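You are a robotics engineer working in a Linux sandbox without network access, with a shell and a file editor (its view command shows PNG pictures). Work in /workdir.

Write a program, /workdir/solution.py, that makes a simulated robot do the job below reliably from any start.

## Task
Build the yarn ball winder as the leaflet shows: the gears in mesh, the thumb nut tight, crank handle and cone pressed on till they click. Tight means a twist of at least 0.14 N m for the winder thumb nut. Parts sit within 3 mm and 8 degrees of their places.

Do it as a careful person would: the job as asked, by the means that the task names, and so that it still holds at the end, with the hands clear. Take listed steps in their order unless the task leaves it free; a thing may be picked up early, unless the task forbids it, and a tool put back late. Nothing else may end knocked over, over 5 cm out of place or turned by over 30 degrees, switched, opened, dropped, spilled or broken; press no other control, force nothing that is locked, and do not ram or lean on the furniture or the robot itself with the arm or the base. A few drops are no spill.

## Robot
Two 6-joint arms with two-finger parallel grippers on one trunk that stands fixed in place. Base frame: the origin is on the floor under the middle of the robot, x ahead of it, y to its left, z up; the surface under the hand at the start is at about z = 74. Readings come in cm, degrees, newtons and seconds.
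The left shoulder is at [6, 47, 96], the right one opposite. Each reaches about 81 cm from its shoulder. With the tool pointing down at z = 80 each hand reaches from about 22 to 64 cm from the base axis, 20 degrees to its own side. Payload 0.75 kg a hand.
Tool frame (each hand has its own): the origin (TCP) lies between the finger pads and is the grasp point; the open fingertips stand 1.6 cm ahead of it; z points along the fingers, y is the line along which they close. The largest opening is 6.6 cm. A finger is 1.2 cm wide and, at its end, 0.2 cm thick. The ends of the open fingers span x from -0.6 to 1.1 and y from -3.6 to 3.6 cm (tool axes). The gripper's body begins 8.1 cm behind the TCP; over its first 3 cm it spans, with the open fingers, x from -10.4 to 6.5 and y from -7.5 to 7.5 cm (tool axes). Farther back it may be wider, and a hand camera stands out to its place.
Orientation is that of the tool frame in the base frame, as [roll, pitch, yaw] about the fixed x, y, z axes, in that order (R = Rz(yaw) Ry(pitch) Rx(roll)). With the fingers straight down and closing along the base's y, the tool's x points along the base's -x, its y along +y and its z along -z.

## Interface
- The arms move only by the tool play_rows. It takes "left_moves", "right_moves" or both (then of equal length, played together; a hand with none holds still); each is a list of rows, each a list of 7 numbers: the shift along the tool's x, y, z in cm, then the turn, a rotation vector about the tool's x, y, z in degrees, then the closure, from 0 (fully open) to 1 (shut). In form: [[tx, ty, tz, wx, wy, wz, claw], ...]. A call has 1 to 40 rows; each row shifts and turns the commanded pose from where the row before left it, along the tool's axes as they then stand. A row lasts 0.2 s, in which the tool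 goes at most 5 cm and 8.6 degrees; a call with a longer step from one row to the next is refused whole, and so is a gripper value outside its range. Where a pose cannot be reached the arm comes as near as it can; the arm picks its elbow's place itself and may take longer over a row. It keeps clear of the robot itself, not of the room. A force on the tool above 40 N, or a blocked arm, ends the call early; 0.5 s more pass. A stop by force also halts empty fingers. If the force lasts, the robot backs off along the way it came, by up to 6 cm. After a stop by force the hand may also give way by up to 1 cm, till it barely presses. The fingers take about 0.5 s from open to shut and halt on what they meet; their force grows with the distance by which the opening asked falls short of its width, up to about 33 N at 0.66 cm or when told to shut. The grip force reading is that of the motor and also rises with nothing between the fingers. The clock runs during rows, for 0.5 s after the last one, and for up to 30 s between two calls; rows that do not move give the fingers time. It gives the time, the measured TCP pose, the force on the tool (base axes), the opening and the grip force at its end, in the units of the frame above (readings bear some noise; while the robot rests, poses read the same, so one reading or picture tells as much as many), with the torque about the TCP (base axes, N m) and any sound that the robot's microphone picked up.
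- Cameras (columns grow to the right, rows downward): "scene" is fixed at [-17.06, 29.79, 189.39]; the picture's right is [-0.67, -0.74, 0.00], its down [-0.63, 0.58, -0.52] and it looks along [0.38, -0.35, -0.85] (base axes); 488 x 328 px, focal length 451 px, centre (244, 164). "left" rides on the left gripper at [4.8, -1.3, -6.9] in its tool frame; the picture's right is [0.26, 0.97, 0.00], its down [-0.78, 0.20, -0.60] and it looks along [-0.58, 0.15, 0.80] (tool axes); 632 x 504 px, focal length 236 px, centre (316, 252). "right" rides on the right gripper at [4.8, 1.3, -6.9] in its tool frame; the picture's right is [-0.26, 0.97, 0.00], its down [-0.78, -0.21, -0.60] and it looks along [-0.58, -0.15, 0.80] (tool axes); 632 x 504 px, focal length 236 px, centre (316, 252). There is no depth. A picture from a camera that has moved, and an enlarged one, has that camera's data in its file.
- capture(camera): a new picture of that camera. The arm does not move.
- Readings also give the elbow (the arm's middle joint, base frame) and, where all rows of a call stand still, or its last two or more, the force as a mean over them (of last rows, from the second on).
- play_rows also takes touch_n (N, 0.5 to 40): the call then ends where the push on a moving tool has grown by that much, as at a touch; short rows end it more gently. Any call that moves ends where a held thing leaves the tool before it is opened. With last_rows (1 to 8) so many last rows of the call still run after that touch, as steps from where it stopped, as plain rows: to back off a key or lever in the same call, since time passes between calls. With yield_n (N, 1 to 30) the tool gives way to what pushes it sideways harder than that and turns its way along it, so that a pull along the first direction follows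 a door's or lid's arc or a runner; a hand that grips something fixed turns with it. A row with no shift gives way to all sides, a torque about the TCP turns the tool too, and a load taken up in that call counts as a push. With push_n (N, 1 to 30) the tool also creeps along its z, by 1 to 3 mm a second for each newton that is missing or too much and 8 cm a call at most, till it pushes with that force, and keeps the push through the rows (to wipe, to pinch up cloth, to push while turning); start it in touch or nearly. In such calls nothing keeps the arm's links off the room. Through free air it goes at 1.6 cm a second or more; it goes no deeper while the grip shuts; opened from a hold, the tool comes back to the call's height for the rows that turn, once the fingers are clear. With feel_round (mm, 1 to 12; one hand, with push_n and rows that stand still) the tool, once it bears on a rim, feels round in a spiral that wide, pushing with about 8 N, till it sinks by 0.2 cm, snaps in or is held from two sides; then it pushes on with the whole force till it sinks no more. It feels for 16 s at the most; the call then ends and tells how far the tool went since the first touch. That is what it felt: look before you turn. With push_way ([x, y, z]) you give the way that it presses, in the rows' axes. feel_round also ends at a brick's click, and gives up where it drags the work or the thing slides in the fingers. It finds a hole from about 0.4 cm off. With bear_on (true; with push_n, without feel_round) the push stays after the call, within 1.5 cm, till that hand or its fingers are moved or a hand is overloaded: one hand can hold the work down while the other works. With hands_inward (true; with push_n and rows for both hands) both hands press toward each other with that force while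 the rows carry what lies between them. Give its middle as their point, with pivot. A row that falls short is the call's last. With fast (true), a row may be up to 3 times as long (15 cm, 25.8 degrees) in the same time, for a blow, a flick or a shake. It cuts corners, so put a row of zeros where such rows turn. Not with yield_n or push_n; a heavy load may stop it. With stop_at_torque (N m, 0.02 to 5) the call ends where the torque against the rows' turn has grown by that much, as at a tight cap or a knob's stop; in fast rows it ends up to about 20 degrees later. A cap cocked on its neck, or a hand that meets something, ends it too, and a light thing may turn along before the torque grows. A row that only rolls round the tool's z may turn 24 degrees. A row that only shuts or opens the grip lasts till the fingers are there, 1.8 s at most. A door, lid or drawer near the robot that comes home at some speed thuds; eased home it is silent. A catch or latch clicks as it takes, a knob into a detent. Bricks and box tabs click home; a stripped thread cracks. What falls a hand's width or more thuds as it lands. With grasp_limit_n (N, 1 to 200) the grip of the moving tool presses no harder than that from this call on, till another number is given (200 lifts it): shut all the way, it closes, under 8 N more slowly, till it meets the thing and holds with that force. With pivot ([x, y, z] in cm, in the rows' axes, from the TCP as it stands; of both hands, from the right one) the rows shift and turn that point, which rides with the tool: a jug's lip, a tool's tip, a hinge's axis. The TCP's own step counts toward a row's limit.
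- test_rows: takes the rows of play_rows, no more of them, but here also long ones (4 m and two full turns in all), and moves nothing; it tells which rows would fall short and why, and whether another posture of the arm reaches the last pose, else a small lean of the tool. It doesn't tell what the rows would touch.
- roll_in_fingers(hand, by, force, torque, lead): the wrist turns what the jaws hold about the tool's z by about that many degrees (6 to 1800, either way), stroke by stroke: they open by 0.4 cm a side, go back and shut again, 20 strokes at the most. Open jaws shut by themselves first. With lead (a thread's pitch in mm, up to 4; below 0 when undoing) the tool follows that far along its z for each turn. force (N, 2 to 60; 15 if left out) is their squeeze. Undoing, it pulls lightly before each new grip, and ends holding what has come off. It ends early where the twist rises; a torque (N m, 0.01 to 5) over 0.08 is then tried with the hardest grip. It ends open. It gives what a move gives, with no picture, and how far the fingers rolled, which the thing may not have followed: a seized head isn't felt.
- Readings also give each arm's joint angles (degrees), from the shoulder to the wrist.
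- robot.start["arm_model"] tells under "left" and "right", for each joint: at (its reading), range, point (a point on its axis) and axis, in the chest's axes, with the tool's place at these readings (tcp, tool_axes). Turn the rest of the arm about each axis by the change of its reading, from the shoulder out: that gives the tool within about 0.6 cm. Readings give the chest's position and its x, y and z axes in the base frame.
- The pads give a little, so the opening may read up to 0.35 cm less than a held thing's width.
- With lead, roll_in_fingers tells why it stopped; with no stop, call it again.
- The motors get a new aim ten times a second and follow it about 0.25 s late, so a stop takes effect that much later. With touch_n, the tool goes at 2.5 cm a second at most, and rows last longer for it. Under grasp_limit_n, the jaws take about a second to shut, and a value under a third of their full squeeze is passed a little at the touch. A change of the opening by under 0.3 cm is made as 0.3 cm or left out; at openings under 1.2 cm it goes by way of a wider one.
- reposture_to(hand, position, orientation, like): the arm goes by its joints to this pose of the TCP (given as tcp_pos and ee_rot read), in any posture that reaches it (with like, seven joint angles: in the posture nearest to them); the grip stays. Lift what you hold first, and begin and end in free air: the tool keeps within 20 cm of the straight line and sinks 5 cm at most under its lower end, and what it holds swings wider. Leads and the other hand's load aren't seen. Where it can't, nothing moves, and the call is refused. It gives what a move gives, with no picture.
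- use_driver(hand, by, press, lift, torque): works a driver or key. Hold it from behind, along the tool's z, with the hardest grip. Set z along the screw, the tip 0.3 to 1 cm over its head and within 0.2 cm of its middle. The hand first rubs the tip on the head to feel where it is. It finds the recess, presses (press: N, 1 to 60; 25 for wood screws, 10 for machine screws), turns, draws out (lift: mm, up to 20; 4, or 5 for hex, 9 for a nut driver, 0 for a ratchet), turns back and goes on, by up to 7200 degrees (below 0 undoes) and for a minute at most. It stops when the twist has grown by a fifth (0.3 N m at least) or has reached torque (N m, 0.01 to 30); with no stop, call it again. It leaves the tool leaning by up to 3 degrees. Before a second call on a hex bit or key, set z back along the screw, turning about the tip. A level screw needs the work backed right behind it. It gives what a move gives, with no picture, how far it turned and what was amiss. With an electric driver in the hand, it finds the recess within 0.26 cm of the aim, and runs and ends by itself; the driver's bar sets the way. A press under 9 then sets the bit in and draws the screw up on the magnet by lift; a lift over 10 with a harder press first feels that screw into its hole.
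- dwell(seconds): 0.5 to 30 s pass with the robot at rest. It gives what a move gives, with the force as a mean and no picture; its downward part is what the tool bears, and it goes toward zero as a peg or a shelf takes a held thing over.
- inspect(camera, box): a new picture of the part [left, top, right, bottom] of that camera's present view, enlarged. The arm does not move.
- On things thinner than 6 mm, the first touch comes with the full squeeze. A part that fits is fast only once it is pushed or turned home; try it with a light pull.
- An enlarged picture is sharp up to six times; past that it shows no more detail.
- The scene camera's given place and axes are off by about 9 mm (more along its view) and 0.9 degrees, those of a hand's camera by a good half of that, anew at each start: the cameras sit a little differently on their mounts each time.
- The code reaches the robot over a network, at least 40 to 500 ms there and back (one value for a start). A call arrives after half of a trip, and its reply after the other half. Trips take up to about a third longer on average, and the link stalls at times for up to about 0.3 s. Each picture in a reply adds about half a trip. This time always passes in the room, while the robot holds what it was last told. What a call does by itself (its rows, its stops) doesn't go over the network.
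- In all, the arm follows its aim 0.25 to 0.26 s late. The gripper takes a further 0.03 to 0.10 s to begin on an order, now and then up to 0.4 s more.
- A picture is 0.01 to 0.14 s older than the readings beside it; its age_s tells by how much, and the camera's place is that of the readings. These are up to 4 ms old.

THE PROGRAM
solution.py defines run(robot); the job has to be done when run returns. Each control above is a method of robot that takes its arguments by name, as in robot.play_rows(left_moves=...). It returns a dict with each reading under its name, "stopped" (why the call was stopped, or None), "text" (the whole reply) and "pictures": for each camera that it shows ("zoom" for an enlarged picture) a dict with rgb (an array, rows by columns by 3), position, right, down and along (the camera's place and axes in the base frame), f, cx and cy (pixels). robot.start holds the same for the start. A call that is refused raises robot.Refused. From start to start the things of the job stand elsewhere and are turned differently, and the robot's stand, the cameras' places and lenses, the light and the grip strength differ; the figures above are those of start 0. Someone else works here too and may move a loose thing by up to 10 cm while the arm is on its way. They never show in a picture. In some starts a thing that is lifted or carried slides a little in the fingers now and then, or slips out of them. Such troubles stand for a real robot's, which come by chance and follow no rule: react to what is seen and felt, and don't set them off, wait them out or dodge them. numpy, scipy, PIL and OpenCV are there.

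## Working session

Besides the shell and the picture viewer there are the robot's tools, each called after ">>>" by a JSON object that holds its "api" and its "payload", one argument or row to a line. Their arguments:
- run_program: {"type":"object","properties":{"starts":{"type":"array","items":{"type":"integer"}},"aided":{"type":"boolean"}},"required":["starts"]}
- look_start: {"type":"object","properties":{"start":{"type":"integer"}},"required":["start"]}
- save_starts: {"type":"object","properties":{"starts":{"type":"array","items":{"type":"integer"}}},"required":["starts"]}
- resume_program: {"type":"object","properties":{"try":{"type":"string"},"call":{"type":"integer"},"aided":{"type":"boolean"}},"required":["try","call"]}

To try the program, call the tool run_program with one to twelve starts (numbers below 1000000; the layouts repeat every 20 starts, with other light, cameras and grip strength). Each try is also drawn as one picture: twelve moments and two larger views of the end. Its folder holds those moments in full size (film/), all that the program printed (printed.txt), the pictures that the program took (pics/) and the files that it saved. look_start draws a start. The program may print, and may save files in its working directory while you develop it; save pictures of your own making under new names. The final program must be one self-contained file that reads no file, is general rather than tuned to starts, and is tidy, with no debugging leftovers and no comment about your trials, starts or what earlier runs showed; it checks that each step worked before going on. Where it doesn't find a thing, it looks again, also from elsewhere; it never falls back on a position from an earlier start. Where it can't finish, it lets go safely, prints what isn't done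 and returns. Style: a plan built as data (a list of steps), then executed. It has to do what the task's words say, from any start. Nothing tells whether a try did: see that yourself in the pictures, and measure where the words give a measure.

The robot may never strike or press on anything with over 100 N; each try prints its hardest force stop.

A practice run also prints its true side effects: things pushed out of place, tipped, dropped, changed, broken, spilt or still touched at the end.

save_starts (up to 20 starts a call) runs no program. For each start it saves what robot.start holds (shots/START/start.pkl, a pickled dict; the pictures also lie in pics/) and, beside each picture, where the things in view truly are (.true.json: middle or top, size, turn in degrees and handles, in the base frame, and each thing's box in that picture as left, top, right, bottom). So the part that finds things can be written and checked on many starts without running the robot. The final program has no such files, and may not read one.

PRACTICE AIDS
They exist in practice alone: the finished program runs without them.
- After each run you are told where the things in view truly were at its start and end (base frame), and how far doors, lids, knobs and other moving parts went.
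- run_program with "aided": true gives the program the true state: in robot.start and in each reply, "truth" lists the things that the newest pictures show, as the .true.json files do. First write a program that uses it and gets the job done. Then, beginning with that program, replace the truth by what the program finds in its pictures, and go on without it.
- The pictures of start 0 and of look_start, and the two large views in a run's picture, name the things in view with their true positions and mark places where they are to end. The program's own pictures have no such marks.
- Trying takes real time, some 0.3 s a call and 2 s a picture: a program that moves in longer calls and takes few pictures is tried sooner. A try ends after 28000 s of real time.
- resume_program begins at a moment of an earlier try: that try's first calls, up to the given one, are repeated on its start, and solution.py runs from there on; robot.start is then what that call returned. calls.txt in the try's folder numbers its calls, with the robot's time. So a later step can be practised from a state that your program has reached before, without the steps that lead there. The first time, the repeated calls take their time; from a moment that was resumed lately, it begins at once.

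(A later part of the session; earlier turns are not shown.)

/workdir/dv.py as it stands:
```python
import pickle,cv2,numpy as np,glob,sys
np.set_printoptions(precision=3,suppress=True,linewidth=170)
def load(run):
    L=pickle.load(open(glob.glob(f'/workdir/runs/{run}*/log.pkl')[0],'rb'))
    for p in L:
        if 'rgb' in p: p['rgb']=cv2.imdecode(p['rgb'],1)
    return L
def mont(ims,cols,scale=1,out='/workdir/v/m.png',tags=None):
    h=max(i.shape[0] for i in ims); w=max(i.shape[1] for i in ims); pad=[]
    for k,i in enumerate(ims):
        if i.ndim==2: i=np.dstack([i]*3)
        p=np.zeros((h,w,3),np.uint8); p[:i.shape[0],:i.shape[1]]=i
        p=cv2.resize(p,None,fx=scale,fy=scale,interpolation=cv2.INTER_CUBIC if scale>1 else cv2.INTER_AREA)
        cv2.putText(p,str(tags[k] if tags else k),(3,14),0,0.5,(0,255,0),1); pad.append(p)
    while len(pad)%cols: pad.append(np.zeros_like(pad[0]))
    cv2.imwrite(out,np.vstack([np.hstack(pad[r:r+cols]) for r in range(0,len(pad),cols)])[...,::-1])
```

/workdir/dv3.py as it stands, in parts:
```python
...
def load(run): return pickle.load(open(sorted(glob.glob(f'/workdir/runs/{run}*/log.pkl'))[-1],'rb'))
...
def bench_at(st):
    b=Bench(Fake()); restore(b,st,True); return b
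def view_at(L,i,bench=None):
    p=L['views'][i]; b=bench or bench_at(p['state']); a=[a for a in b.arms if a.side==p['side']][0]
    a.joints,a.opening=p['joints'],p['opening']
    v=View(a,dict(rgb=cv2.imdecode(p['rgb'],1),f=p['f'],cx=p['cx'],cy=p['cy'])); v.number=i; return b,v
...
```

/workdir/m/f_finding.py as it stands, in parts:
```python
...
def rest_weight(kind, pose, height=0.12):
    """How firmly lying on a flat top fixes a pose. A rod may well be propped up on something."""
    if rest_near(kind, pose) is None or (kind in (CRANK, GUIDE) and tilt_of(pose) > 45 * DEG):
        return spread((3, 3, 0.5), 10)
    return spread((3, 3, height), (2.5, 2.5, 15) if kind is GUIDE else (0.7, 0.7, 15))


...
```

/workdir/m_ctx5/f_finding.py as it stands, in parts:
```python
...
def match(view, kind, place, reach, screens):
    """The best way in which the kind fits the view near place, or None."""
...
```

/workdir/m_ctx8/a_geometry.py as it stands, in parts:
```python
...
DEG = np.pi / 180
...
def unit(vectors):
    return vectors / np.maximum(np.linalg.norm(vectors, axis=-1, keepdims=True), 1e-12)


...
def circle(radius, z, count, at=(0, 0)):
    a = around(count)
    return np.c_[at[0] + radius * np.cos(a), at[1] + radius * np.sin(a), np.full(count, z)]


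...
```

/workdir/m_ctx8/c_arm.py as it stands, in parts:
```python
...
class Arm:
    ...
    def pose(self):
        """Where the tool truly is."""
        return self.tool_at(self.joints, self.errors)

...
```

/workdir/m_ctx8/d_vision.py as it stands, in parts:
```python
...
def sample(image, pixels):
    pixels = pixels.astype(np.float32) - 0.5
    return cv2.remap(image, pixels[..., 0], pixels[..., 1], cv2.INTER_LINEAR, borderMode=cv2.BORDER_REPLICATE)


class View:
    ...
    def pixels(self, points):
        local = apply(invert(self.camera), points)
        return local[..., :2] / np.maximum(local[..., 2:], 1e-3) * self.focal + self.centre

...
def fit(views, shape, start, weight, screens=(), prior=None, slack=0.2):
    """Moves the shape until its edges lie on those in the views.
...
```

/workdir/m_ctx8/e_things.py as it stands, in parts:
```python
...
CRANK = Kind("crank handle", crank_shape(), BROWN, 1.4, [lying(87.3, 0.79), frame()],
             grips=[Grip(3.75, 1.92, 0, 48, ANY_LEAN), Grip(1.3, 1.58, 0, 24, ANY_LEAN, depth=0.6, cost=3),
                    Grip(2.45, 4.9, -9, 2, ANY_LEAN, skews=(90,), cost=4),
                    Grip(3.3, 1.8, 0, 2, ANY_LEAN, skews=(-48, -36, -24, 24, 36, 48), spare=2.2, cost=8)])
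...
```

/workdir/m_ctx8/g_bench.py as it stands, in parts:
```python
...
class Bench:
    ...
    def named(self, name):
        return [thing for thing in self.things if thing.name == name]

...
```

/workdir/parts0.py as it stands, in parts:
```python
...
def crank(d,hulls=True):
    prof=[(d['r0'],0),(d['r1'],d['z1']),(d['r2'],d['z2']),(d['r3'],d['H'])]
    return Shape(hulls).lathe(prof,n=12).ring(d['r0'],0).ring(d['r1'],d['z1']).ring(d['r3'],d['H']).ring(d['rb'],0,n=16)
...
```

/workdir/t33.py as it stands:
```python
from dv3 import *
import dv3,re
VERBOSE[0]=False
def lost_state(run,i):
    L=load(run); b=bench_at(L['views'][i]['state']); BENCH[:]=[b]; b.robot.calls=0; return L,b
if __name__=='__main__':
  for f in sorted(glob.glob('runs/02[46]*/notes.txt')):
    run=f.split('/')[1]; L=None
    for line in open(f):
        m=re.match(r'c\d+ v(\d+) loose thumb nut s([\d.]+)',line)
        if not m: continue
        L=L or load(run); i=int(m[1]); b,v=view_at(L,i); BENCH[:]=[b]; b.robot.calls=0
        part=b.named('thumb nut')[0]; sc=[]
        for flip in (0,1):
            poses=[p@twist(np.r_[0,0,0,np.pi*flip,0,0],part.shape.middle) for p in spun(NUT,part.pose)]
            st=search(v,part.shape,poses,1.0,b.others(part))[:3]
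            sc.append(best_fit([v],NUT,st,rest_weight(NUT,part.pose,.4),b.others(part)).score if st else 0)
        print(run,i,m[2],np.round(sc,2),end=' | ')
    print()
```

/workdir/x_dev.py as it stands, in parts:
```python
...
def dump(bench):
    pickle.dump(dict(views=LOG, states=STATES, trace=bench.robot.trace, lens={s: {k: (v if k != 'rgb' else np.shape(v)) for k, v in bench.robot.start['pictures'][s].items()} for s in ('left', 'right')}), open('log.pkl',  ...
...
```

>>> {"api": "run_program", "payload": {
  "starts": [89,76,77,78,79,80,81]
}}

```text
start 89: the program ran to its end; ended at 2023 s after 859 calls; force stops 0; side effects: none; picture: runs/034_start89/film.png
truly, at the start (base frame, cm): brass spacer middle [61.6, 15.4, 74.5], turned 43.0 degrees; brass spacer middle [41.6, -5.0, 74.5], turned -46.0 degrees; large gear middle [55.9, -32.7, 75.7], turned 103.0 degrees; small gear middle [31.9, 0.0, 76.0], turned 30.0 degrees; yarn guide middle [57.7, 6.0, 80.0], turned -69.0 degrees; winder thumb nut middle [57.1, -20.0, 74.6], turned -29.0 degrees; crank handle middle [42.4, -3.5, 75.5], turned -169.0 degrees; winding cone middle [36.7, -41.5, 76.6], turned -169.0 degrees; parts holder middle [58.8, 3.2, 75.6], turned -69.0 degrees; safety pin box middle [52.5, 29.0, 74.8], turned -97.0 degrees; teal mailer right inner wall middle [42.8, 37.7, 74.1], turned to 0.0 degrees (shut 90.0, open 0.0); teal mailer right wall top middle [42.8, 41.4, 74.1], turned to 0.0 degrees (shut 90.0, open 0.0)
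truly, at the end (base frame, cm): brass spacer middle [48.2, -18.7, 76.5], turned -5.0 degrees; brass spacer middle [48.2, -9.5, 76.5], turned -16.0 degrees; large gear middle [48.2, -18.7, 78.7], turned 161.0 degrees; small gear middle [48.2, -9.5, 79.0], turned 18.0 degrees; yarn guide middle [48.2, -1.3, 80.2], turned -91.0 degrees; winder thumb nut middle [48.2, -18.7, 80.6], turned -40.0 degrees; crank handle middle [44.1, -17.3, 80.7], turned -57.0 degrees; winding cone middle [48.2, -9.5, 83.8], turned 37.0 degrees; teal mailer right front ear middle [33.1, 46.1, 74.1], turned to -0.0 degrees (shut 90.0, open 0.0); teal mailer right inner wall middle [42.8, 37.7, 74.1], turned to 0.0 degrees (shut 90.0, open 0.0); teal mailer right wall top middle [42.8, 41.4, 74.1], turned to 0.0 degrees (shut 90.0, open 0.0); teal mailer right outer wall middle [42.8, 45.2, 74.1], turned to 0.0 degrees (shut 90.0, open 0.0); safety pin box middle [52.5, 29.0, 74.8], turned -97.0 degrees; teal mailer front wall middle [33.0, 59.0, 74.1], turned to 0.0 degrees (shut 90.0, open 0.0); teal mailer right back ear middle [52.5, 46.1, 74.1], turned to 0.0 degrees (shut 90.0, open 0.0); teal mailer middle [42.8, 59.0, 74.1], turned -90.0 degrees
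truly, parts that move: teal mailer right inner wall turns from 90 (shut) to 0 (open) degrees: 0 at the start, 0 to 0 on the way, 0 at the end; teal mailer right wall top turns from 90 (shut) to 0 (open) degrees: 0 at the start, 0 to 0 on the way, 0 at the end; teal mailer right front ear turns from 90 (shut) to 0 (open) degrees: -0 at the start, -0 to -0 on the way, -0 at the end; teal mailer right outer wall turns from 90 (shut) to 0 (open) degrees: 0 at the start, 0 to 0 on the way, 0 at the end; teal mailer front wall turns from 90 (shut) to 0 (open) degrees: 0 at the start, 0 to 0 on the way, 0 at the end; teal mailer right back ear turns from 90 (shut) to 0 (open) degrees: 0 at the start, 0 to 0 on the way, 0 at the end; teal mailer right lid wing turns from 90 (shut) to 0 (open) degrees: 0 at the start, 0 to 0 on the way, 0 at the end
['the crank handle is not where it was', 'the crank handle is not where it was', 'the crank handle is not where it was', 'the crank handle is not where it was', 'there is no way to move the crank handle', 'the crank handle is not where it was', 'the crank handle is not where it was', ''] LEFT 0 calls 859 views 286 cpu 664 MB 540

start 76: the program ran to its end; ended at 1073 s after 545 calls; force stops 0; side effects: none; picture: runs/034_start76/film.png
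truly, at the start (base frame, cm): brass spacer middle [31.0, -37.3, 74.5], turned -18.0 degrees; brass spacer middle [24.1, -39.2, 74.5], turned -63.0 degrees; large gear middle [52.6, -41.3, 75.7], turned -123.0 degrees; small gear middle [31.4, -2.2, 76.0], turned 18.0 degrees; yarn guide middle [45.4, 10.3, 80.0], turned -111.0 degrees; winder thumb nut middle [33.8, -22.1, 74.6], turned 155.0 degrees; crank handle middle [33.5, -11.2, 74.9], turned -149.0 degrees; winding cone middle [33.0, -51.8, 76.6], turned 19.0 degrees; parts holder middle [44.4, 7.5, 75.6], turned -111.0 degrees; safety pin box middle [47.5, 24.0, 74.8], turned -97.0 degrees; teal mailer right inner wall middle [37.8, 32.7, 74.1], turned to 0.0 degrees (shut 90.0, open 0.0); teal mailer right wall top middle [37.8, 36.4, 74.1], turned to 0.0 degrees (shut 90.0, open 0.0)
truly, at the end (base frame, cm): large gear middle [43.2, -23.7, 78.7], turned -85.0 degrees; small gear middle [43.2, -14.5, 79.0], turned -12.0 degrees; yarn guide middle [43.2, -6.3, 80.2], turned -91.0 degrees; winder thumb nut middle [43.2, -23.7, 80.5], turned 149.0 degrees; crank handle middle [43.6, -28.1, 80.7], turned -110.0 degrees; winding cone middle [43.2, -14.5, 83.8], turned 136.0 degrees; teal mailer right front ear middle [28.1, 41.1, 74.1], turned to -0.0 degrees (shut 90.0, open 0.0); teal mailer right inner wall middle [37.8, 32.7, 74.1], turned to 0.0 degrees (shut 90.0, open 0.0); teal mailer right wall top middle [37.8, 36.4, 74.1], turned to 0.0 degrees (shut 90.0, open 0.0); teal mailer right outer wall middle [37.8, 40.2, 74.1], turned to 0.0 degrees (shut 90.0, open 0.0); teal mailer front wall middle [28.0, 54.0, 74.1], turned to 0.0 degrees (shut 90.0, open 0.0); safety pin box middle [47.5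, 24.0, 74.8], turned -97.0 degrees; teal mailer right back ear middle [47.5, 41.1, 74.1], turned to 0.0 degrees (shut 90.0, open 0.0); teal mailer middle [37.8, 54.0, 74.1], turned -90.0 degrees; teal mailer back wall middle [47.7, 54.0, 74.1], turned to -0.0 degrees (shut 90.0, open 0.0); parts holder middle [44.2, 7.6, 75.6], turned -110.0 degrees
truly, parts that move: teal mailer right inner wall turns from 90 (shut) to 0 (open) degrees: 0 at the start, 0 to 0 on the way, 0 at the end; teal mailer right wall top turns from 90 (shut) to 0 (open) degrees: 0 at the start, 0 to 0 on the way, 0 at the end; teal mailer right outer wall turns from 90 (shut) to 0 (open) degrees: 0 at the start, 0 to 0 on the way, 0 at the end; teal mailer right front ear turns from 90 (shut) to 0 (open) degrees: -0 at the start, -0 to -0 on the way, -0 at the end; teal mailer front wall turns from 90 (shut) to 0 (open) degrees: 0 at the start, 0 to 0 on the way, 0 at the end; teal mailer right back ear turns from 90 (shut) to 0 (open) degrees: 0 at the start, 0 to 0 on the way, 0 at the end; teal mailer right lid wing turns from 90 (shut) to 0 (open) degrees: 0 at the start, 0 to 0 on the way, 0 at the end; teal mailer back wall turns from 90 (shut) to 0 (open) degrees: -0 at the start, -0 to -0 on the way, -0 at the end
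['the crank handle is not where it was', ''] LEFT 0 calls 545 views 195 cpu 180 MB 471

start 77: the program ran to its end; ended at 1189 s after 640 calls; force stops 0; side effects: none; picture: runs/034_start77/film.png
truly, at the start (base frame, cm): brass spacer middle [45.0, -13.6, 74.5], turned -132.0 degrees; brass spacer middle [63.0, -4.6, 74.5], turned 19.0 degrees; large gear middle [56.2, -39.0, 75.7], turned -6.0 degrees; small gear middle [38.9, 12.9, 76.0], turned -163.0 degrees; yarn guide middle [63.1, 10.3, 80.0], turned -98.0 degrees; winder thumb nut middle [36.9, -4.6, 74.6], turned 92.0 degrees; crank handle middle [38.1, -13.8, 74.9], turned -117.0 degrees; winding cone middle [35.8, -23.2, 76.6], turned -166.0 degrees; parts holder middle [62.7, 7.3, 75.6], turned -98.0 degrees; safety pin box middle [57.5, 29.0, 74.8], turned -97.0 degrees; teal mailer right inner wall middle [47.8, 37.7, 74.1], turned to 0.0 degrees (shut 90.0, open 0.0)
truly, at the end (base frame, cm): brass spacer middle [53.2, -9.5, 76.5], turned -131.0 degrees; brass spacer middle [53.2, -18.7, 76.5], turned 92.0 degrees; large gear middle [53.2, -18.7, 78.7], turned 21.0 degrees; small gear middle [53.2, -9.5, 79.0], turned -47.0 degrees; yarn guide middle [53.2, -1.3, 80.2], turned -92.0 degrees; winder thumb nut middle [53.2, -18.7, 80.6], turned 77.0 degrees; crank handle middle [57.3, -17.1, 80.7], turned 136.0 degrees; winding cone middle [53.2, -9.5, 83.8], turned 80.0 degrees; teal mailer right front ear middle [38.1, 46.1, 74.1], turned to -0.0 degrees (shut 90.0, open 0.0); teal mailer right inner wall middle [47.8, 37.7, 74.1], turned to 0.0 degrees (shut 90.0, open 0.0); teal mailer right wall top middle [47.8, 41.4, 74.1], turned to 0.0 degrees (shut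 90.0, open 0.0); teal mailer right outer wall middle [47.8, 45.2, 74.1], turned to 0.0 degrees (shut 90.0, open 0.0); teal mailer front wall middle [38.0, 59.0, 74.1], turned to 0.0 degrees (shut 90.0, open 0.0); safety pin box middle [57.5, 29.0, 74.8], turned -97.0 degrees
truly, parts that move: teal mailer right inner wall turns from 90 (shut) to 0 (open) degrees: 0 at the start, 0 to 0 on the way, 0 at the end; teal mailer right front ear turns from 90 (shut) to 0 (open) degrees: -0 at the start, -0 to -0 on the way, -0 at the end; teal mailer right wall top turns from 90 (shut) to 0 (open) degrees: 0 at the start, 0 to 0 on the way, 0 at the end; teal mailer right outer wall turns from 90 (shut) to 0 (open) degrees: 0 at the start, 0 to 0 on the way, 0 at the end; teal mailer front wall turns from 90 (shut) to 0 (open) degrees: 0 at the start, 0 to 0 on the way, 0 at the end; teal mailer right back ear turns from 90 (shut) to 0 (open) degrees: 0 at the start, 0 to 0 on the way, 0 at the end; teal mailer right lid wing turns from 90 (shut) to 0 (open) degrees: 0 at the start, 0 to 0 on the way, 0 at the end
['the spacer is not where it was', ''] LEFT 0 calls 640 views 221 cpu 190 MB 474

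start 78: the program ran to its end; ended at 1399 s after 606 calls; force stops 0; side effects: none; picture: runs/034_start78/film.png
truly, at the start (base frame, cm): brass spacer middle [28.4, 13.4, 74.5], turned 59.0 degrees; large gear middle [48.8, -38.3, 75.7], turned 145.0 degrees; small gear middle [33.6, 21.5, 76.0], turned 66.0 degrees; yarn guide middle [45.8, 14.8, 80.0], turned -62.0 degrees; winder thumb nut middle [30.4, -12.8, 74.6], turned 6.0 degrees; crank handle middle [53.6, -9.6, 74.9], turned 65.0 degrees; winding cone middle [55.7, -15.9, 76.5], turned 50.0 degrees; parts holder middle [47.2, 12.1, 75.6], turned -62.0 degrees; safety pin box middle [47.5, 29.0, 74.8], turned -97.0 degrees; leaflet middle [74.6, -11.5, 87.3], turned -89.0 degrees
truly, at the end (base frame, cm): brass spacer middle [43.2, -18.7, 76.5], turned 86.0 degrees; large gear middle [43.2, -18.7, 78.7], turned 153.0 degrees; small gear middle [43.2, -9.5, 79.0], turned 63.0 degrees; yarn guide middle [43.2, -1.3, 80.2], turned -91.0 degrees; winder thumb nut middle [43.2, -18.7, 80.6], turned -12.0 degrees; crank handle middle [39.3, -16.7, 80.7], turned 180.0 degrees; winding cone middle [43.2, -9.5, 83.8], turned -167.0 degrees; teal mailer right inner wall middle [37.8, 37.7, 74.1], turned to 0.0 degrees (shut 90.0, open 0.0); teal mailer right front ear middle [28.1, 46.1, 74.1], turned to -0.0 degrees (shut 90.0, open 0.0); teal mailer right wall top middle [37.8, 41.4, 74.1], turned to 0.0 degrees (shut 90.0, open 0.0); teal mailer right outer wall middle [37.8, 45.2, 74.1], turned to 0.0 degrees (shut 90.0, open 0.0); safety pin box middle [47.5, 29.0, 74.8], turned -97.0 degrees; teal mailer right back ear middle [47.5, 46.1, 74.1], turned to 0.0 degrees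 (shut 90.0, open 0.0); teal mailer front wall middle [28.0, 59.0, 74.1], turned to 0.0 degrees (shut 90.0, open 0.0); parts holder middle [47.0, 12.4, 75.6], turned -61.0 degrees; teal mailer middle [37.8, 59.0, 74.1], turned -90.0 degrees
truly, parts that move: teal mailer right inner wall turns from 90 (shut) to 0 (open) degrees: 0 at the start, 0 to 0 on the way, 0 at the end; teal mailer right front ear turns from 90 (shut) to 0 (open) degrees: -0 at the start, -0 to -0 on the way, -0 at the end; teal mailer right wall top turns from 90 (shut) to 0 (open) degrees: 0 at the start, 0 to 0 on the way, 0 at the end; teal mailer right outer wall turns from 90 (shut) to 0 (open) degrees: 0 at the start, 0 to 0 on the way, 0 at the end; teal mailer right back ear turns from 90 (shut) to 0 (open) degrees: 0 at the start, 0 to 0 on the way, 0 at the end; teal mailer front wall turns from 90 (shut) to 0 (open) degrees: 0 at the start, 0 to 0 on the way, 0 at the end; teal mailer right lid wing turns from 90 (shut) to 0 (open) degrees: 0 at the start, 0 to 0 on the way, 0 at the end; teal mailer lid turns from 90 (shut) to 0 (open) degrees: -0 at the start, -0 to -0 on the way, -0 at the end
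[''] LEFT 0 calls 606 views 208 cpu 235 MB 476

start 79: the program ran to its end; ended at 936 s after 486 calls; force stops 0; side effects: none; picture: runs/034_start79/film.png
truly, at the start (base frame, cm): brass spacer middle [40.9, 13.7, 74.5], turned 8.0 degrees; brass spacer middle [34.6, -22.4, 74.5], turned -149.0 degrees; large gear middle [64.4, -38.4, 75.7], turned -145.0 degrees; small gear middle [30.7, 6.3, 76.0], turned -43.0 degrees; yarn guide middle [50.7, 14.3, 80.0], turned -98.0 degrees; winder thumb nut middle [32.3, -5.4, 74.6], turned -50.0 degrees; crank handle middle [33.0, 17.1, 74.9], turned 121.0 degrees; winding cone middle [30.5, -44.2, 76.6], turned -92.0 degrees; parts holder middle [50.3, 11.3, 75.6], turned -98.0 degrees; safety pin box middle [47.5, 29.0, 74.8], turned -97.0 degrees; teal mailer right inner wall middle [37.8, 37.7, 74.1], turned to 0.0 degrees (shut 90.0, open 0.0); leaflet middle [67.6, -2.2, 87.3], turned -86.0 degrees; teal mailer right wall top middle [37.8, 41.4, 74.1], turned to 0.0 degrees (shut 90.0, open 0.0); teal mailer right outer wall middle [37.8, 45.2, 74.1], turned to 0.0 degrees (shut 90.0, open 0.0); teal mailer right front ear middle [28.1, 46.1, 74.1], turned to -0.0 degrees (shut 90.0, open 0.0)
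truly, at the end (base frame, cm): brass spacer middle [43.2, -18.7, 76.5], turned 11.0 degrees; large gear middle [43.2, -18.7, 78.7], turned -102.0 degrees; small gear middle [43.2, -9.5, 79.0], turned -74.0 degrees; yarn guide middle [43.2, -1.3, 80.2], turned -90.0 degrees; winder thumb nut middle [43.2, -18.7, 80.6], turned -57.0 degrees; crank handle middle [42.3, -23.0, 80.7], turned -9.0 degrees; winding cone middle [43.2, -9.5, 83.8], turned 162.0 degrees; teal mailer right inner wall middle [37.8, 37.7, 74.1], turned to 0.0 degrees (shut 90.0, open 0.0); teal mailer right front ear middle [28.1, 46.1, 74.1], turned to -0.0 degrees (shut 90.0, open 0.0); teal mailer right wall top middle [37.8, 41.4, 74.1], turned to 0.0 degrees (shut 90.0, open 0.0); teal mailer right outer wall middle [37.8, 45.2, 74.1], turned to 0.0 degrees (shut 90.0, open 0.0); safety pin box middle [47.5, 29.0, 74.8], turned -97.0 degrees; teal mailer right back ear middle [47.5, 46.1, 74.1], turned to 0.0 degrees (shut 90.0, open 0.0); teal mailer front wall middle [28.0, 59.0, 74.1], turned to 0.0 degrees (shut 90.0, open 0.0); teal mailer middle [37.8, 59.0, 74.1], turned -90.0 degrees
truly, parts that move: teal mailer right inner wall turns from 90 (shut) to 0 (open) degrees: 0 at the start, 0 to 0 on the way, 0 at the end; teal mailer right wall top turns from 90 (shut) to 0 (open) degrees: 0 at the start, 0 to 0 on the way, 0 at the end; teal mailer right outer wall turns from 90 (shut) to 0 (open) degrees: 0 at the start, 0 to 0 on the way, 0 at the end; teal mailer right front ear turns from 90 (shut) to 0 (open) degrees: -0 at the start, -0 to -0 on the way, -0 at the end; teal mailer right back ear turns from 90 (shut) to 0 (open) degrees: 0 at the start, 0 to 0 on the way, 0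 at the end; teal mailer front wall turns from 90 (shut) to 0 (open) degrees: 0 at the start, 0 to 0 on the way, 0 at the end; teal mailer right lid wing turns from 90 (shut) to 0 (open) degrees: 0 at the start, 0 to 0 on the way, 0 at the end
[''] LEFT 0 calls 486 views 164 cpu 179 MB 476

start 80: the program ran to its end; ended at 969 s after 479 calls; force stops 0; side effects: none; picture: runs/034_start80/film.png
truly, at the start (base frame, cm): brass spacer middle [31.8, 10.5, 74.5], turned 23.0 degrees; brass spacer middle [22.8, -25.4, 74.5], turned 44.0 degrees; large gear middle [38.0, -42.6, 75.7], turned 104.0 degrees; small gear middle [49.3, -2.7, 76.0], turned 88.0 degrees; yarn guide middle [45.2, 13.0, 80.0], turned -90.0 degrees; winder thumb nut middle [21.4, -6.6, 74.6], turned -87.0 degrees; crank handle middle [40.6, -4.1, 76.9], turned -117.0 degrees; winding cone middle [52.4, -18.4, 76.6], turned -33.0 degrees; parts holder middle [45.2, 10.0, 75.6], turned -90.0 degrees; safety pin box middle [42.5, 29.0, 74.8], turned -97.0 degrees; leaflet middle [67.1, -6.3, 87.3], turned -90.0 degrees; teal mailer right inner wall middle [32.8, 37.7, 74.1], turned to 0.0 degrees (shut 90.0, open 0.0)
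truly, at the end (base frame, cm): brass spacer middle [38.2, -18.7, 76.5], turned -85.0 degrees; large gear middle [38.2, -18.7, 78.7], turned 155.0 degrees; small gear middle [38.2, -9.5, 79.0], turned 109.0 degrees; yarn guide middle [38.2, -1.3, 80.2], turned -90.0 degrees; winder thumb nut middle [38.2, -18.7, 80.5], turned -121.0 degrees; crank handle middle [34.2, -16.9, 80.7], turned 44.0 degrees; winding cone middle [38.2, -9.5, 83.8], turned -128.0 degrees; teal mailer right inner wall middle [32.8, 37.7, 74.1], turned to 0.0 degrees (shut 90.0, open 0.0); teal mailer right wall top middle [32.8, 41.4, 74.1], turned to 0.0 degrees (shut 90.0, open 0.0); teal mailer right outer wall middle [32.8, 45.2, 74.1], turned to 0.0 degrees (shut 90.0, open 0.0); safety pin box middle [42.5, 29.0, 74.8], turned -97.0 degrees; teal mailer right front ear middle [23.1, 46.1, 74.1], turned to -0.0 degrees (shut 90.0, open 0.0); teal mailer right back ear middle [42.5, 46.1, 74.1], turned to 0.0 degrees (shut 90.0, open 0.0); teal mailer front wall middle [23.0, 59.0, 74.1], turned to 0.0 degrees (shut 90.0, open 0.0); teal mailer middle [32.8, 59.0, 74.1], turned -90.0 degrees; parts holder middle [44.9, 10.2, 75.6], turned -88.0 degrees
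truly, parts that move: teal mailer right inner wall turns from 90 (shut) to 0 (open) degrees: 0 at the start, 0 to 0 on the way, 0 at the end; teal mailer right wall top turns from 90 (shut) to 0 (open) degrees: 0 at the start, 0 to 0 on the way, 0 at the end; teal mailer right outer wall turns from 90 (shut) to 0 (open) degrees: 0 at the start, 0 to 0 on the way, 0 at the end; teal mailer right front ear turns from 90 (shut) to 0 (open) degrees: -0 at the start, -0 to -0 on the way, -0 at the end; teal mailer right back ear turns from 90 (shut) to 0 (open) degrees: 0 at the start, 0 to 0 on the way, 0 at the end; teal mailer front wall turns from 90 (shut) to 0 (open) degrees: 0 at the start, 0 to 0 on the way, 0 at the end; teal mailer back wall turns from 90 (shut) to 0 (open) degrees: -0 at the start, -0 to -0 on the way, -0 at the end; teal mailer lid turns from 90 (shut) to 0 (open) degrees: -0 at the start, -0 to -0 on the way, -0 at the end
['the cone has not clicked', ''] LEFT 0 calls 479 views 162 cpu 204 MB 471

start 81: the program ran to its end; ended at 1110 s after 545 calls; force stops 0; side effects: none; picture: runs/034_start81/film.png
truly, at the start (base frame, cm): brass spacer middle [42.6, 9.2, 74.5], turned -38.0 degrees; brass spacer middle [59.5, -14.1, 74.5], turned -99.0 degrees; large gear middle [55.4, -37.5, 75.7], turned -177.0 degrees; small gear middle [59.4, -2.3, 76.0], turned -80.0 degrees; yarn guide middle [54.7, 15.2, 80.0], turned -105.0 degrees; winder thumb nut middle [37.1, 3.8, 74.6], turned 152.0 degrees; crank handle middle [31.7, 10.2, 74.9], turned 133.0 degrees; winding cone middle [60.8, -20.8, 76.6], turned 33.0 degrees; parts holder middle [54.0, 12.3, 75.6], turned -105.0 degrees; safety pin box middle [52.5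, 29.0, 74.8], turned -97.0 degrees; teal mailer right inner wall middle [42.8, 37.7, 74.1], turned to 0.0 degrees (shut 90.0, open 0.0); teal mailer right wall top middle [42.8, 41.4, 74.1], turned to 0.0 degrees (shut 90.0, open 0.0); leaflet middle [78.1, -9.2, 87.3], turned -93.0 degrees; teal mailer right front ear middle [33.1, 46.1, 74.1], turned to -0.0 degrees (shut 90.0, open 0.0); teal mailer right outer wall middle [42.8, 45.2, 74.1], turned to 0.0 degrees (shut 90.0, open 0.0)
truly, at the end (base frame, cm): brass spacer middle [48.2, -9.5, 76.5], turned -67.0 degrees; large gear middle [48.2, -18.7, 78.7], turned -147.0 degrees; small gear middle [48.2, -9.5, 79.0], turned -151.0 degrees; yarn guide middle [48.2, -1.3, 80.2], turned -90.0 degrees; winder thumb nut middle [48.2, -18.7, 80.6], turned 124.0 degrees; crank handle middle [44.5, -21.1, 80.7], turned 55.0 degrees; winding cone middle [48.2, -9.5, 83.8], turned -126.0 degrees; teal mailer right front ear middle [33.1, 46.1, 74.1], turned to -0.0 degrees (shut 90.0, open 0.0); teal mailer right inner wall middle [42.8, 37.7, 74.1], turned to 0.0 degrees (shut 90.0, open 0.0); teal mailer right wall top middle [42.8, 41.4, 74.1], turned to 0.0 degrees (shut 90.0, open 0.0); teal mailer right outer wall middle [42.8, 45.2, 74.1], turned to 0.0 degrees (shut 90.0, open 0.0); safety pin box middle [52.5, 29.0, 74.8], turned -97.0 degrees; teal mailer front wall middle [33.0, 59.0, 74.1], turned to 0.0 degrees (shut 90.0, open 0.0); teal mailer right back ear middle [52.5, 46.1, 74.1], turned to 0.0 degrees (shut 90.0, open 0.0); teal mailer middle [42.8, 59.0, 74.1], turned -90.0 degrees
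truly, parts that move: teal mailer right inner wall turns from 90 (shut) to 0 (open) degrees: 0 at the start, 0 to 0 on the way, 0 at the end; teal mailer right wall top turns from 90 (shut) to 0 (open) degrees: 0 at the start, 0 to 0 on the way, 0 at the end; teal mailer right front ear turns from 90 (shut) to 0 (open) degrees: -0 at the start, -0 to -0 on the way, -0 at the end; teal mailer right outer wall turns from 90 (shut) to 0 (open) degrees: 0 at the start, 0 to 0 on the way, 0 at the end; teal mailer front wall turns from 90 (shut) to 0 (open) degrees: 0 at the start, 0 to 0 on the way, 0 at the end; teal mailer right back ear turns from 90 (shut) to 0 (open) degrees: 0 at the start, 0 to 0 on the way, 0 at the end; teal mailer right lid wing turns from 90 (shut) to 0 (open) degrees: 0 at the start, 0 to 0 on the way, 0 at the end
['the thumb nut is not where it was', ''] LEFT 0 calls 545 views 185 cpu 191 MB 474
```

```bash
cd /workdir; grep -E "STEP|SETBACK|found|move |loose crank|held crank" runs/034_start89/notes.txt | sed 's/  */ /g;s/\[ /[/g;s/ \]/]/g' | cut -c1-140 | head -70
```

```text
c0 v-1 STEP find the base and the parts
c57 v26 found large gear 0.90 [56.39 -32.4 75.7] 0.00
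c57 v26 found holder 0.77 [59.09 3.52 75.6] 0.00
c57 v26 found yarn guide 0.89 [57.99 6.31 79.75] 0.00
c57 v26 found small gear 0.91 [32.27 0.21 76.] 0.00
c57 v26 found cone 0.92 [37.29 -41.42 76.49] 102.00
c57 v26 found spacer 0.95 [61.87 15.77 74.5] 0.00
c57 v26 found spacer 0.83 [42.04 -4.81 74.5] 0.00
c57 v26 found thumb nut 0.97 [57.63 -19.8 74.61] 0.00
c57 v26 found crank handle 0.81 [42.83 -3.22 75.49] 110.67
c57 v26 STEP make room around the base
c57 v26 move crank handle left take table 45 21 29.34 2.52 [42.83 -3.22 75.49] [38.12 11.72 74.79] 87
c62 v27 loose crank handle s0.62 n77 d[-0.13 0.09 0.07] [0.5 -1. 1.]
c64 v28 loose crank handle s0.64 n77 d[-0.06 0.12 0.06] [1. -1.3 -0.]
c68 v29 held crank handle s0.59 n46 d[0.11 -0.32 -0.06] [-1.2 0.6 0.5]
c68 v29 move crank handle left held table 43 20 4.04 3.00 [42.56 -3.01 76.1] [38.12 11.72 74.79] 87
c71 v30 held crank handle s0.64 n46 d[-0.17 -0.14 0.11] [-0.4 0.4 -0.1]
c77 v31 loose crank handle s0.69 n72 d[0.59 -0.7 0.05] [-0.6 0.3 -3.1]
c77 v31 STEP spacer on the plain axle
c77 v31 move spacer right take seat 8 8 0.73 3.50 [42.04 -4.81 74.5] [48.6 -9.23 76.] 0
c88 v34 move spacer right held seat 8 8 0.54 3.30 [41.75 -5.22 75.13] [48.6 -9.23 76.] 0
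c120 v48 STEP spacer on the threaded axle
c120 v48 move spacer left take table 24 24 1.77 3.50 [61.87 15.77 74.5] [36. -9.5 74.] 0
c131 v51 move spacer left held table 23 24 1.28 3.30 [61.46 15.86 74.99] [36. -9.5 74.] 0
c139 v53 move spacer right take seat 0 0 0.39 3.50 [36.03 -9.81 74.61] [48.63 -18.52 76.02] 0
c150 v56 move spacer right held seat 1 0 0.14 3.40 [35.9 -10.13 75.44] [48.63 -18.52 76.02] 0
c166 v64 STEP large gear on the threaded axle
c166 v64 move large gear right take seat 0 0 0.40 4.30 [56.39 -32.4 75.7] [48.64 -18.5 76.96] 0
c176 v67 move large gear right held seat 0 0 0.13 4.20 [56.12 -32.54 76.62] [48.64 -18.5 76.96] 0
c191 v75 STEP small gear on the plain axle, in mesh
c191 v75 move small gear right take seat 8 8 0.61 4.50 [32.27 0.21 76.] [48.6 -9.23 77.04] 0
c201 v78 move small gear right held seat 8 8 0.29 4.30 [32.18 0.02 77.4] [48.6 -9.23 77.04] 0
c218 v86 STEP thumb nut screwed on tight
c218 v86 move thumb nut right take seat 0 0 0.76 4.10 [57.63 -19.8 74.61] [48.62 -18.56 79.86] 0
c230 v89 move thumb nut right held seat 1 0 0.15 3.90 [57.68 -19.86 76.2] [48.62 -18.56 79.86] 0
c323 v115 STEP crank handle pressed on to the large gear's pin
c323 v115 move crank handle left take table 41 46 1.98 3.22 [36.59 9.8 74.96] [36. -2. 74.] 0
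c328 v116 loose crank handle s0.63 n69 d[-0.12 -0.09 0.05] [0.3 -0.2 -0.1]
c330 v117 loose crank handle s0.60 n62 d[0.16 0.08 -0.04] [0.1 -0.1 -0.]
c334 v118 held crank handle s0.40 n35 d[0.1 -0.01 -0.05] [0.1 -0.3 -0.]
c334 v118 move crank handle left held table 42 46 1.34 3.10 [36.66 10.03 75.91] [36. -2. 74.] 0
c336 v119 held crank handle s0.49 n35 d[-0.03 -0.01 -0.07] [0.1 -0.5 -0.1]
c342 v120 loose crank handle s0.64 n68 d[0.1 -0.07 -0.01] [-0.5 0.2 0.]
c342 v120 move crank handle right take seat 1 0 0.27 3.22 [36.1 -2.07 76.44] [44.36 -17.38 78.15] 0
c348 v121 loose crank handle s0.48 n61 d[0.11 -0.09 -0.09] [0.4 -0.5 1.3]
c350 v122 loose crank handle s0.51 n65 d[0.01 0. 0.08] [0.1 0.1 0.2]
c354 v123 held crank handle s0.70 n53 d[-0.06 0.07 0.21] [-0.5 -0.2 -0.1]
c354 v123 move crank handle right held seat 0 1 0.08 3.00 [36.15 -2.12 78.13] [44.36 -17.38 78.15] 0
c356 v124 held crank handle s0.65 n52 d[0.02 -0.07 -0.17] [0.2 0.2 0.]
c361 v126 held crank handle s0.61 n52 d[-0. 0.01 0.02] [-0. -0.1 0.]
c364 v128 held crank handle s0.58 n51 d[0.02 -0.04 -0.06] [0.3 0.1 0.]
c373 v133 move crank handle right take table 0 0 0.52 3.22 [44.45 -17.22 81.3] [36. -27. 74.] 0
c377 v134 loose crank handle s0.35 n58 d[-0.06 0.02 -0.28] [0.1 -0.2 -0.4]
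c377 v134 SETBACK the crank handle is not where it was
c385 v136 found crank handle 0.80 [44.57 -16.99 80.62] 0.35
c385 v136 move crank handle right take seat 0 0 0.15 3.22 [44.57 -16.99 80.62] [44.44 -17.22 78.22] 0
c389 v137 loose crank handle s0.34 n60 d[-0.1 -0.25 -0.07] [0.2 -0.1 0.1]
c389 v137 SETBACK the crank handle is not where it was
c420 v146 found crank handle 0.87 [44.54 -17.44 80.6] 0.25
c420 v146 move crank handle right take seat 0 0 0.14 3.22 [44.54 -17.44 80.6] [44.44 -17.22 78.22] 0
c425 v147 loose crank handle s0.30 n61 d[-0.04 0.21 0.67] [0.4 0.3 0.1]
c425 v147 SETBACK the crank handle is not where it was
c455 v156 found crank handle 0.88 [44.55 -17.41 80.58] 0.16
c455 v156 move crank handle right take seat 0 0 0.14 3.22 [44.55 -17.41 80.58] [44.44 -17.22 78.22] 0
c460 v157 loose crank handle s0.30 n61 d[-0.06 0.12 0.65] [0.1 0.4 0.6]
c460 v157 SETBACK the crank handle is not where it was
c516 v174 found crank handle 0.64 [52.11 -1.96 75.98] 89.33
c516 v174 SETBACK there is no way to move the crank handle
c572 v191 found crank handle 0.94 [44.52 -17.45 80.66] 0.09
c572 v191 move crank handle right take seat 0 0 0.14 3.22 [44.52 -17.45 80.66] [44.44 -17.22 78.22] 0
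```

```bash
cd /workdir; grep -E "^c(36[0-9]|37[0-9]) " runs/034_start89/notes.txt | grep -v "gear\|base" | sed 's/  */ /g;s/\[ /[/g;s/ \]/]/g' | cut -c1-140; grep -E "STEP|SETBACK|found|move |loose crank|held crank|over crank|push" runs/034_start89/notes.txt | sed 's/  */ /g;s/\[ /[/g;s/ \]/]/g' | cut -c1-140 | sed -n '/c572/,/STEP cone/p'; python dv3.py 034_start89 "[128,130,132,134,137,147]" 3 .8 1
```

```text
c361 v126 held crank handle s0.61 n52 d[-0. 0.01 0.02] [-0. -0.1 0.]
c362 v127 lower 1.55 [-0.03 -0.01 1.75] [0.41 0.05 0.31] [2.9 1.6 4.4]
c364 v128 held crank handle s0.58 n51 d[0.02 -0.04 -0.06] [0.3 0.1 0.]
c365 v129 lower -0.08 [-0.01 -0.05 0.07] [0.4 0.47 0.08] [-3.6 -4.1 5.3]
c370 v131 over crank handle s0.35 n59 d[0.03 -0.06 -0.11] [0. -0.1 0.] 0.01
c373 v133 over crank handle s0.38 n57 d[0.02 0. 0.51] [-1.1 1.7 0.1] 0.63
c373 v133 move crank handle right take table 0 0 0.52 3.22 [44.45 -17.22 81.3] [36. -27. 74.] 0
c377 v134 loose crank handle s0.35 n58 d[-0.06 0.02 -0.28] [0.1 -0.2 -0.4]
c377 v134 SETBACK the crank handle is not where it was
c572 v191 found crank handle 0.94 [44.52 -17.45 80.66] 0.09
c572 v191 move crank handle right take seat 0 0 0.14 3.22 [44.52 -17.45 80.66] [44.44 -17.22 78.22] 0
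c577 v192 loose crank handle s0.31 n62 d[-0.02 0.21 0.61] [0.5 0.3 -0.6]
c577 v192 SETBACK the crank handle is not where it was
c633 v209 found crank handle 0.91 [44.55 -16.96 80.54] 0.37
c633 v209 move crank handle right take seat 0 0 0.15 3.22 [44.55 -16.96 80.54] [44.44 -17.22 78.22] 0
c638 v210 loose crank handle s0.31 n48 d[-0.06 -0.28 -0.1] [-0.1 -0.4 0.9]
c638 v210 SETBACK the crank handle is not where it was
c694 v227 found crank handle 0.92 [44.56 -16.93 80.54] 0.26
c694 v227 move crank handle right take seat 0 0 0.15 3.22 [44.56 -16.93 80.54] [44.44 -17.22 78.22] 0
c699 v228 loose crank handle s0.38 n61 d[-0.06 -0.31 -0.02] [0.1 -0.3 0.4]
c701 v229 loose crank handle s0.43 n65 d[-0.03 0.04 0.26] [0. 0. 0.]
c705 v230 held crank handle s0.57 n50 d[0.01 0.12 0.01] [0. -0.1 -0.]
c705 v230 move crank handle right held seat 1 0 0.05 2.90 [44.37 -17.44 81.65] [44.44 -17.22 78.22] 0
c707 v231 held crank handle s0.63 n51 d[0. -0. 0.01] [-0.5 -0.3 -0.]
c711 v233 held crank handle s0.62 n51 d[-0. 0.01 0.01] [-0.1 -0.1 -0.]
c716 v235 held crank handle s0.61 n52 d[0.01 -0. -0.01] [0.1 0. -0.]
c719 v237 held crank handle s0.55 n49 d[0.02 -0.03 -0.06] [0.3 0.1 -0.]
c725 v240 over crank handle s0.34 n58 d[0.04 -0.02 0.] [0.5 0. 0.] 0.12
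c728 v242 over crank handle s0.41 n52 d[0.04 0.01 -0.1] [-0.2 -0.2 0.] 0.02
c731 v244 over crank handle s0.37 n62 d[0.04 0. 0.4] [1.8 1. 0.1] 0.53
c736 v244 push 8 [0.13 0.31 -0.48] None
c737 v244 push 12 [0.16 0.44 -0.49] None
c738 v244 push 15 [0.19 0.59 -0.53] None
c739 v244 push 18 [0.23 0.71 -0.6] snap None
c742 v244 STEP cone pressed on to the small gear
```

View /workdir/v/m.png

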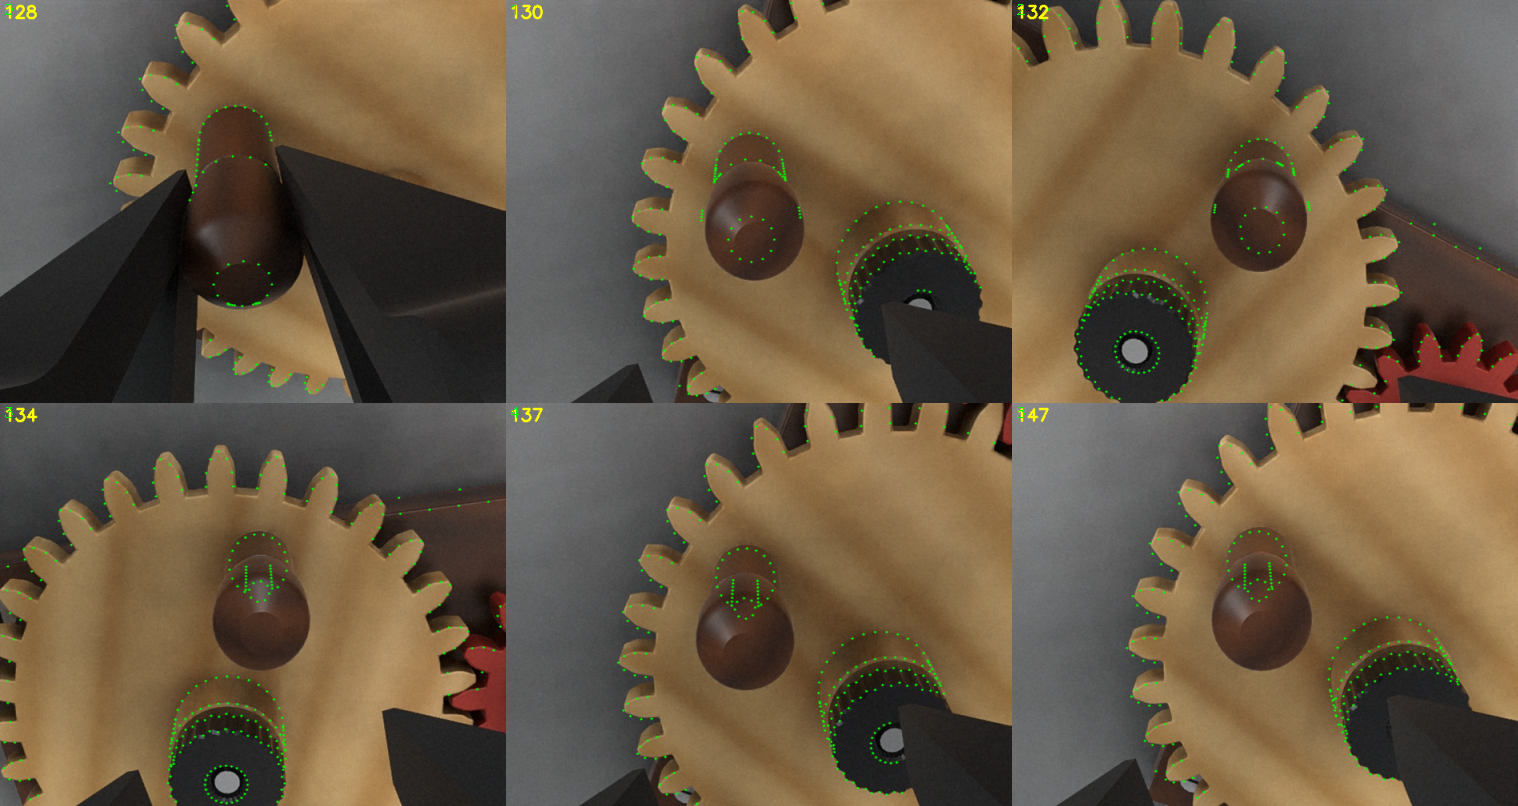

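```bash
cd /workdir; cat > t75.py <<'E'
from t33 import *
items=[]
for f in sorted(glob.glob('runs/03*/notes.txt')):
    run=f.split('/')[1]; L=None
    if not glob.glob(f'runs/{run}/log.pkl'): continue
    for line in open(f):
        m=re.match(r'c\d+ v(\d+) (loose|over|held) crank handle s([\d.]+)',line)
        if not m: continue
        L=L or load(run); i=int(m[1]); k=i-1 if m[2]=='over' else i
        if i+1>=len(L['views']): continue
        st=L['views'][i+1]['state']
        if not any(t['kind']=='CRANK' for t in st['things']): continue
        items.append((run,k,m[2],float(m[3]),dict(views={k:L['views'][k]}),L['views'][i]['state'],st))
pickle.dump(items,open('/tmp/crank.pkl','wb')); print(len(items))
E
python t75.py; cat > t76.py <<'E'
from t33 import *
items=pickle.load(open('/tmp/crank.pkl','rb'))
rows=[]
for run,k,tag,s,L,st0,st in items:
    if tag!='loose': continue
    b=bench_at(st); p=b.named('crank handle')[0]
    if p.carrier is not None: continue
    _,v=view_at(L,k,b)
    ang=np.arccos(unit(v.eye-p.middle)@p.pose[:3,2])/DEG
    if abs(ang-90)<14 and s>.6 and len(rows)<4:
        f=fit([v],p.shape,p.pose,rest_weight(CRANK,p.pose),slack=.2)
        z=f.pose[:3,2]; y=unit(np.cross(z,v.eye-p.middle))
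        Z,Y=np.meshgrid(np.arange(2,5.3,.01),np.arange(-1.3,1.3,.01))
        img=np.ascontiguousarray(sample(v.rgb,v.pixels(f.pose[:3,3]+Z[...,None]*z+Y[...,None]*y)))
        img=(255*(img/255)**.7).astype(np.uint8)
        for r,zz in [(0.79, 2.37), (0.96, 3.5), (0.95, 4.3), (0.42, 4.9)]:
            for sg in(-1,1): cv2.circle(img,(int((zz-2)*100),int((sg*r+1.3)*100)),2,(0,255,0),-1)
        rows.append(img)
mont(rows,4,1.1)
E
python t76.py
```

```text
629
```

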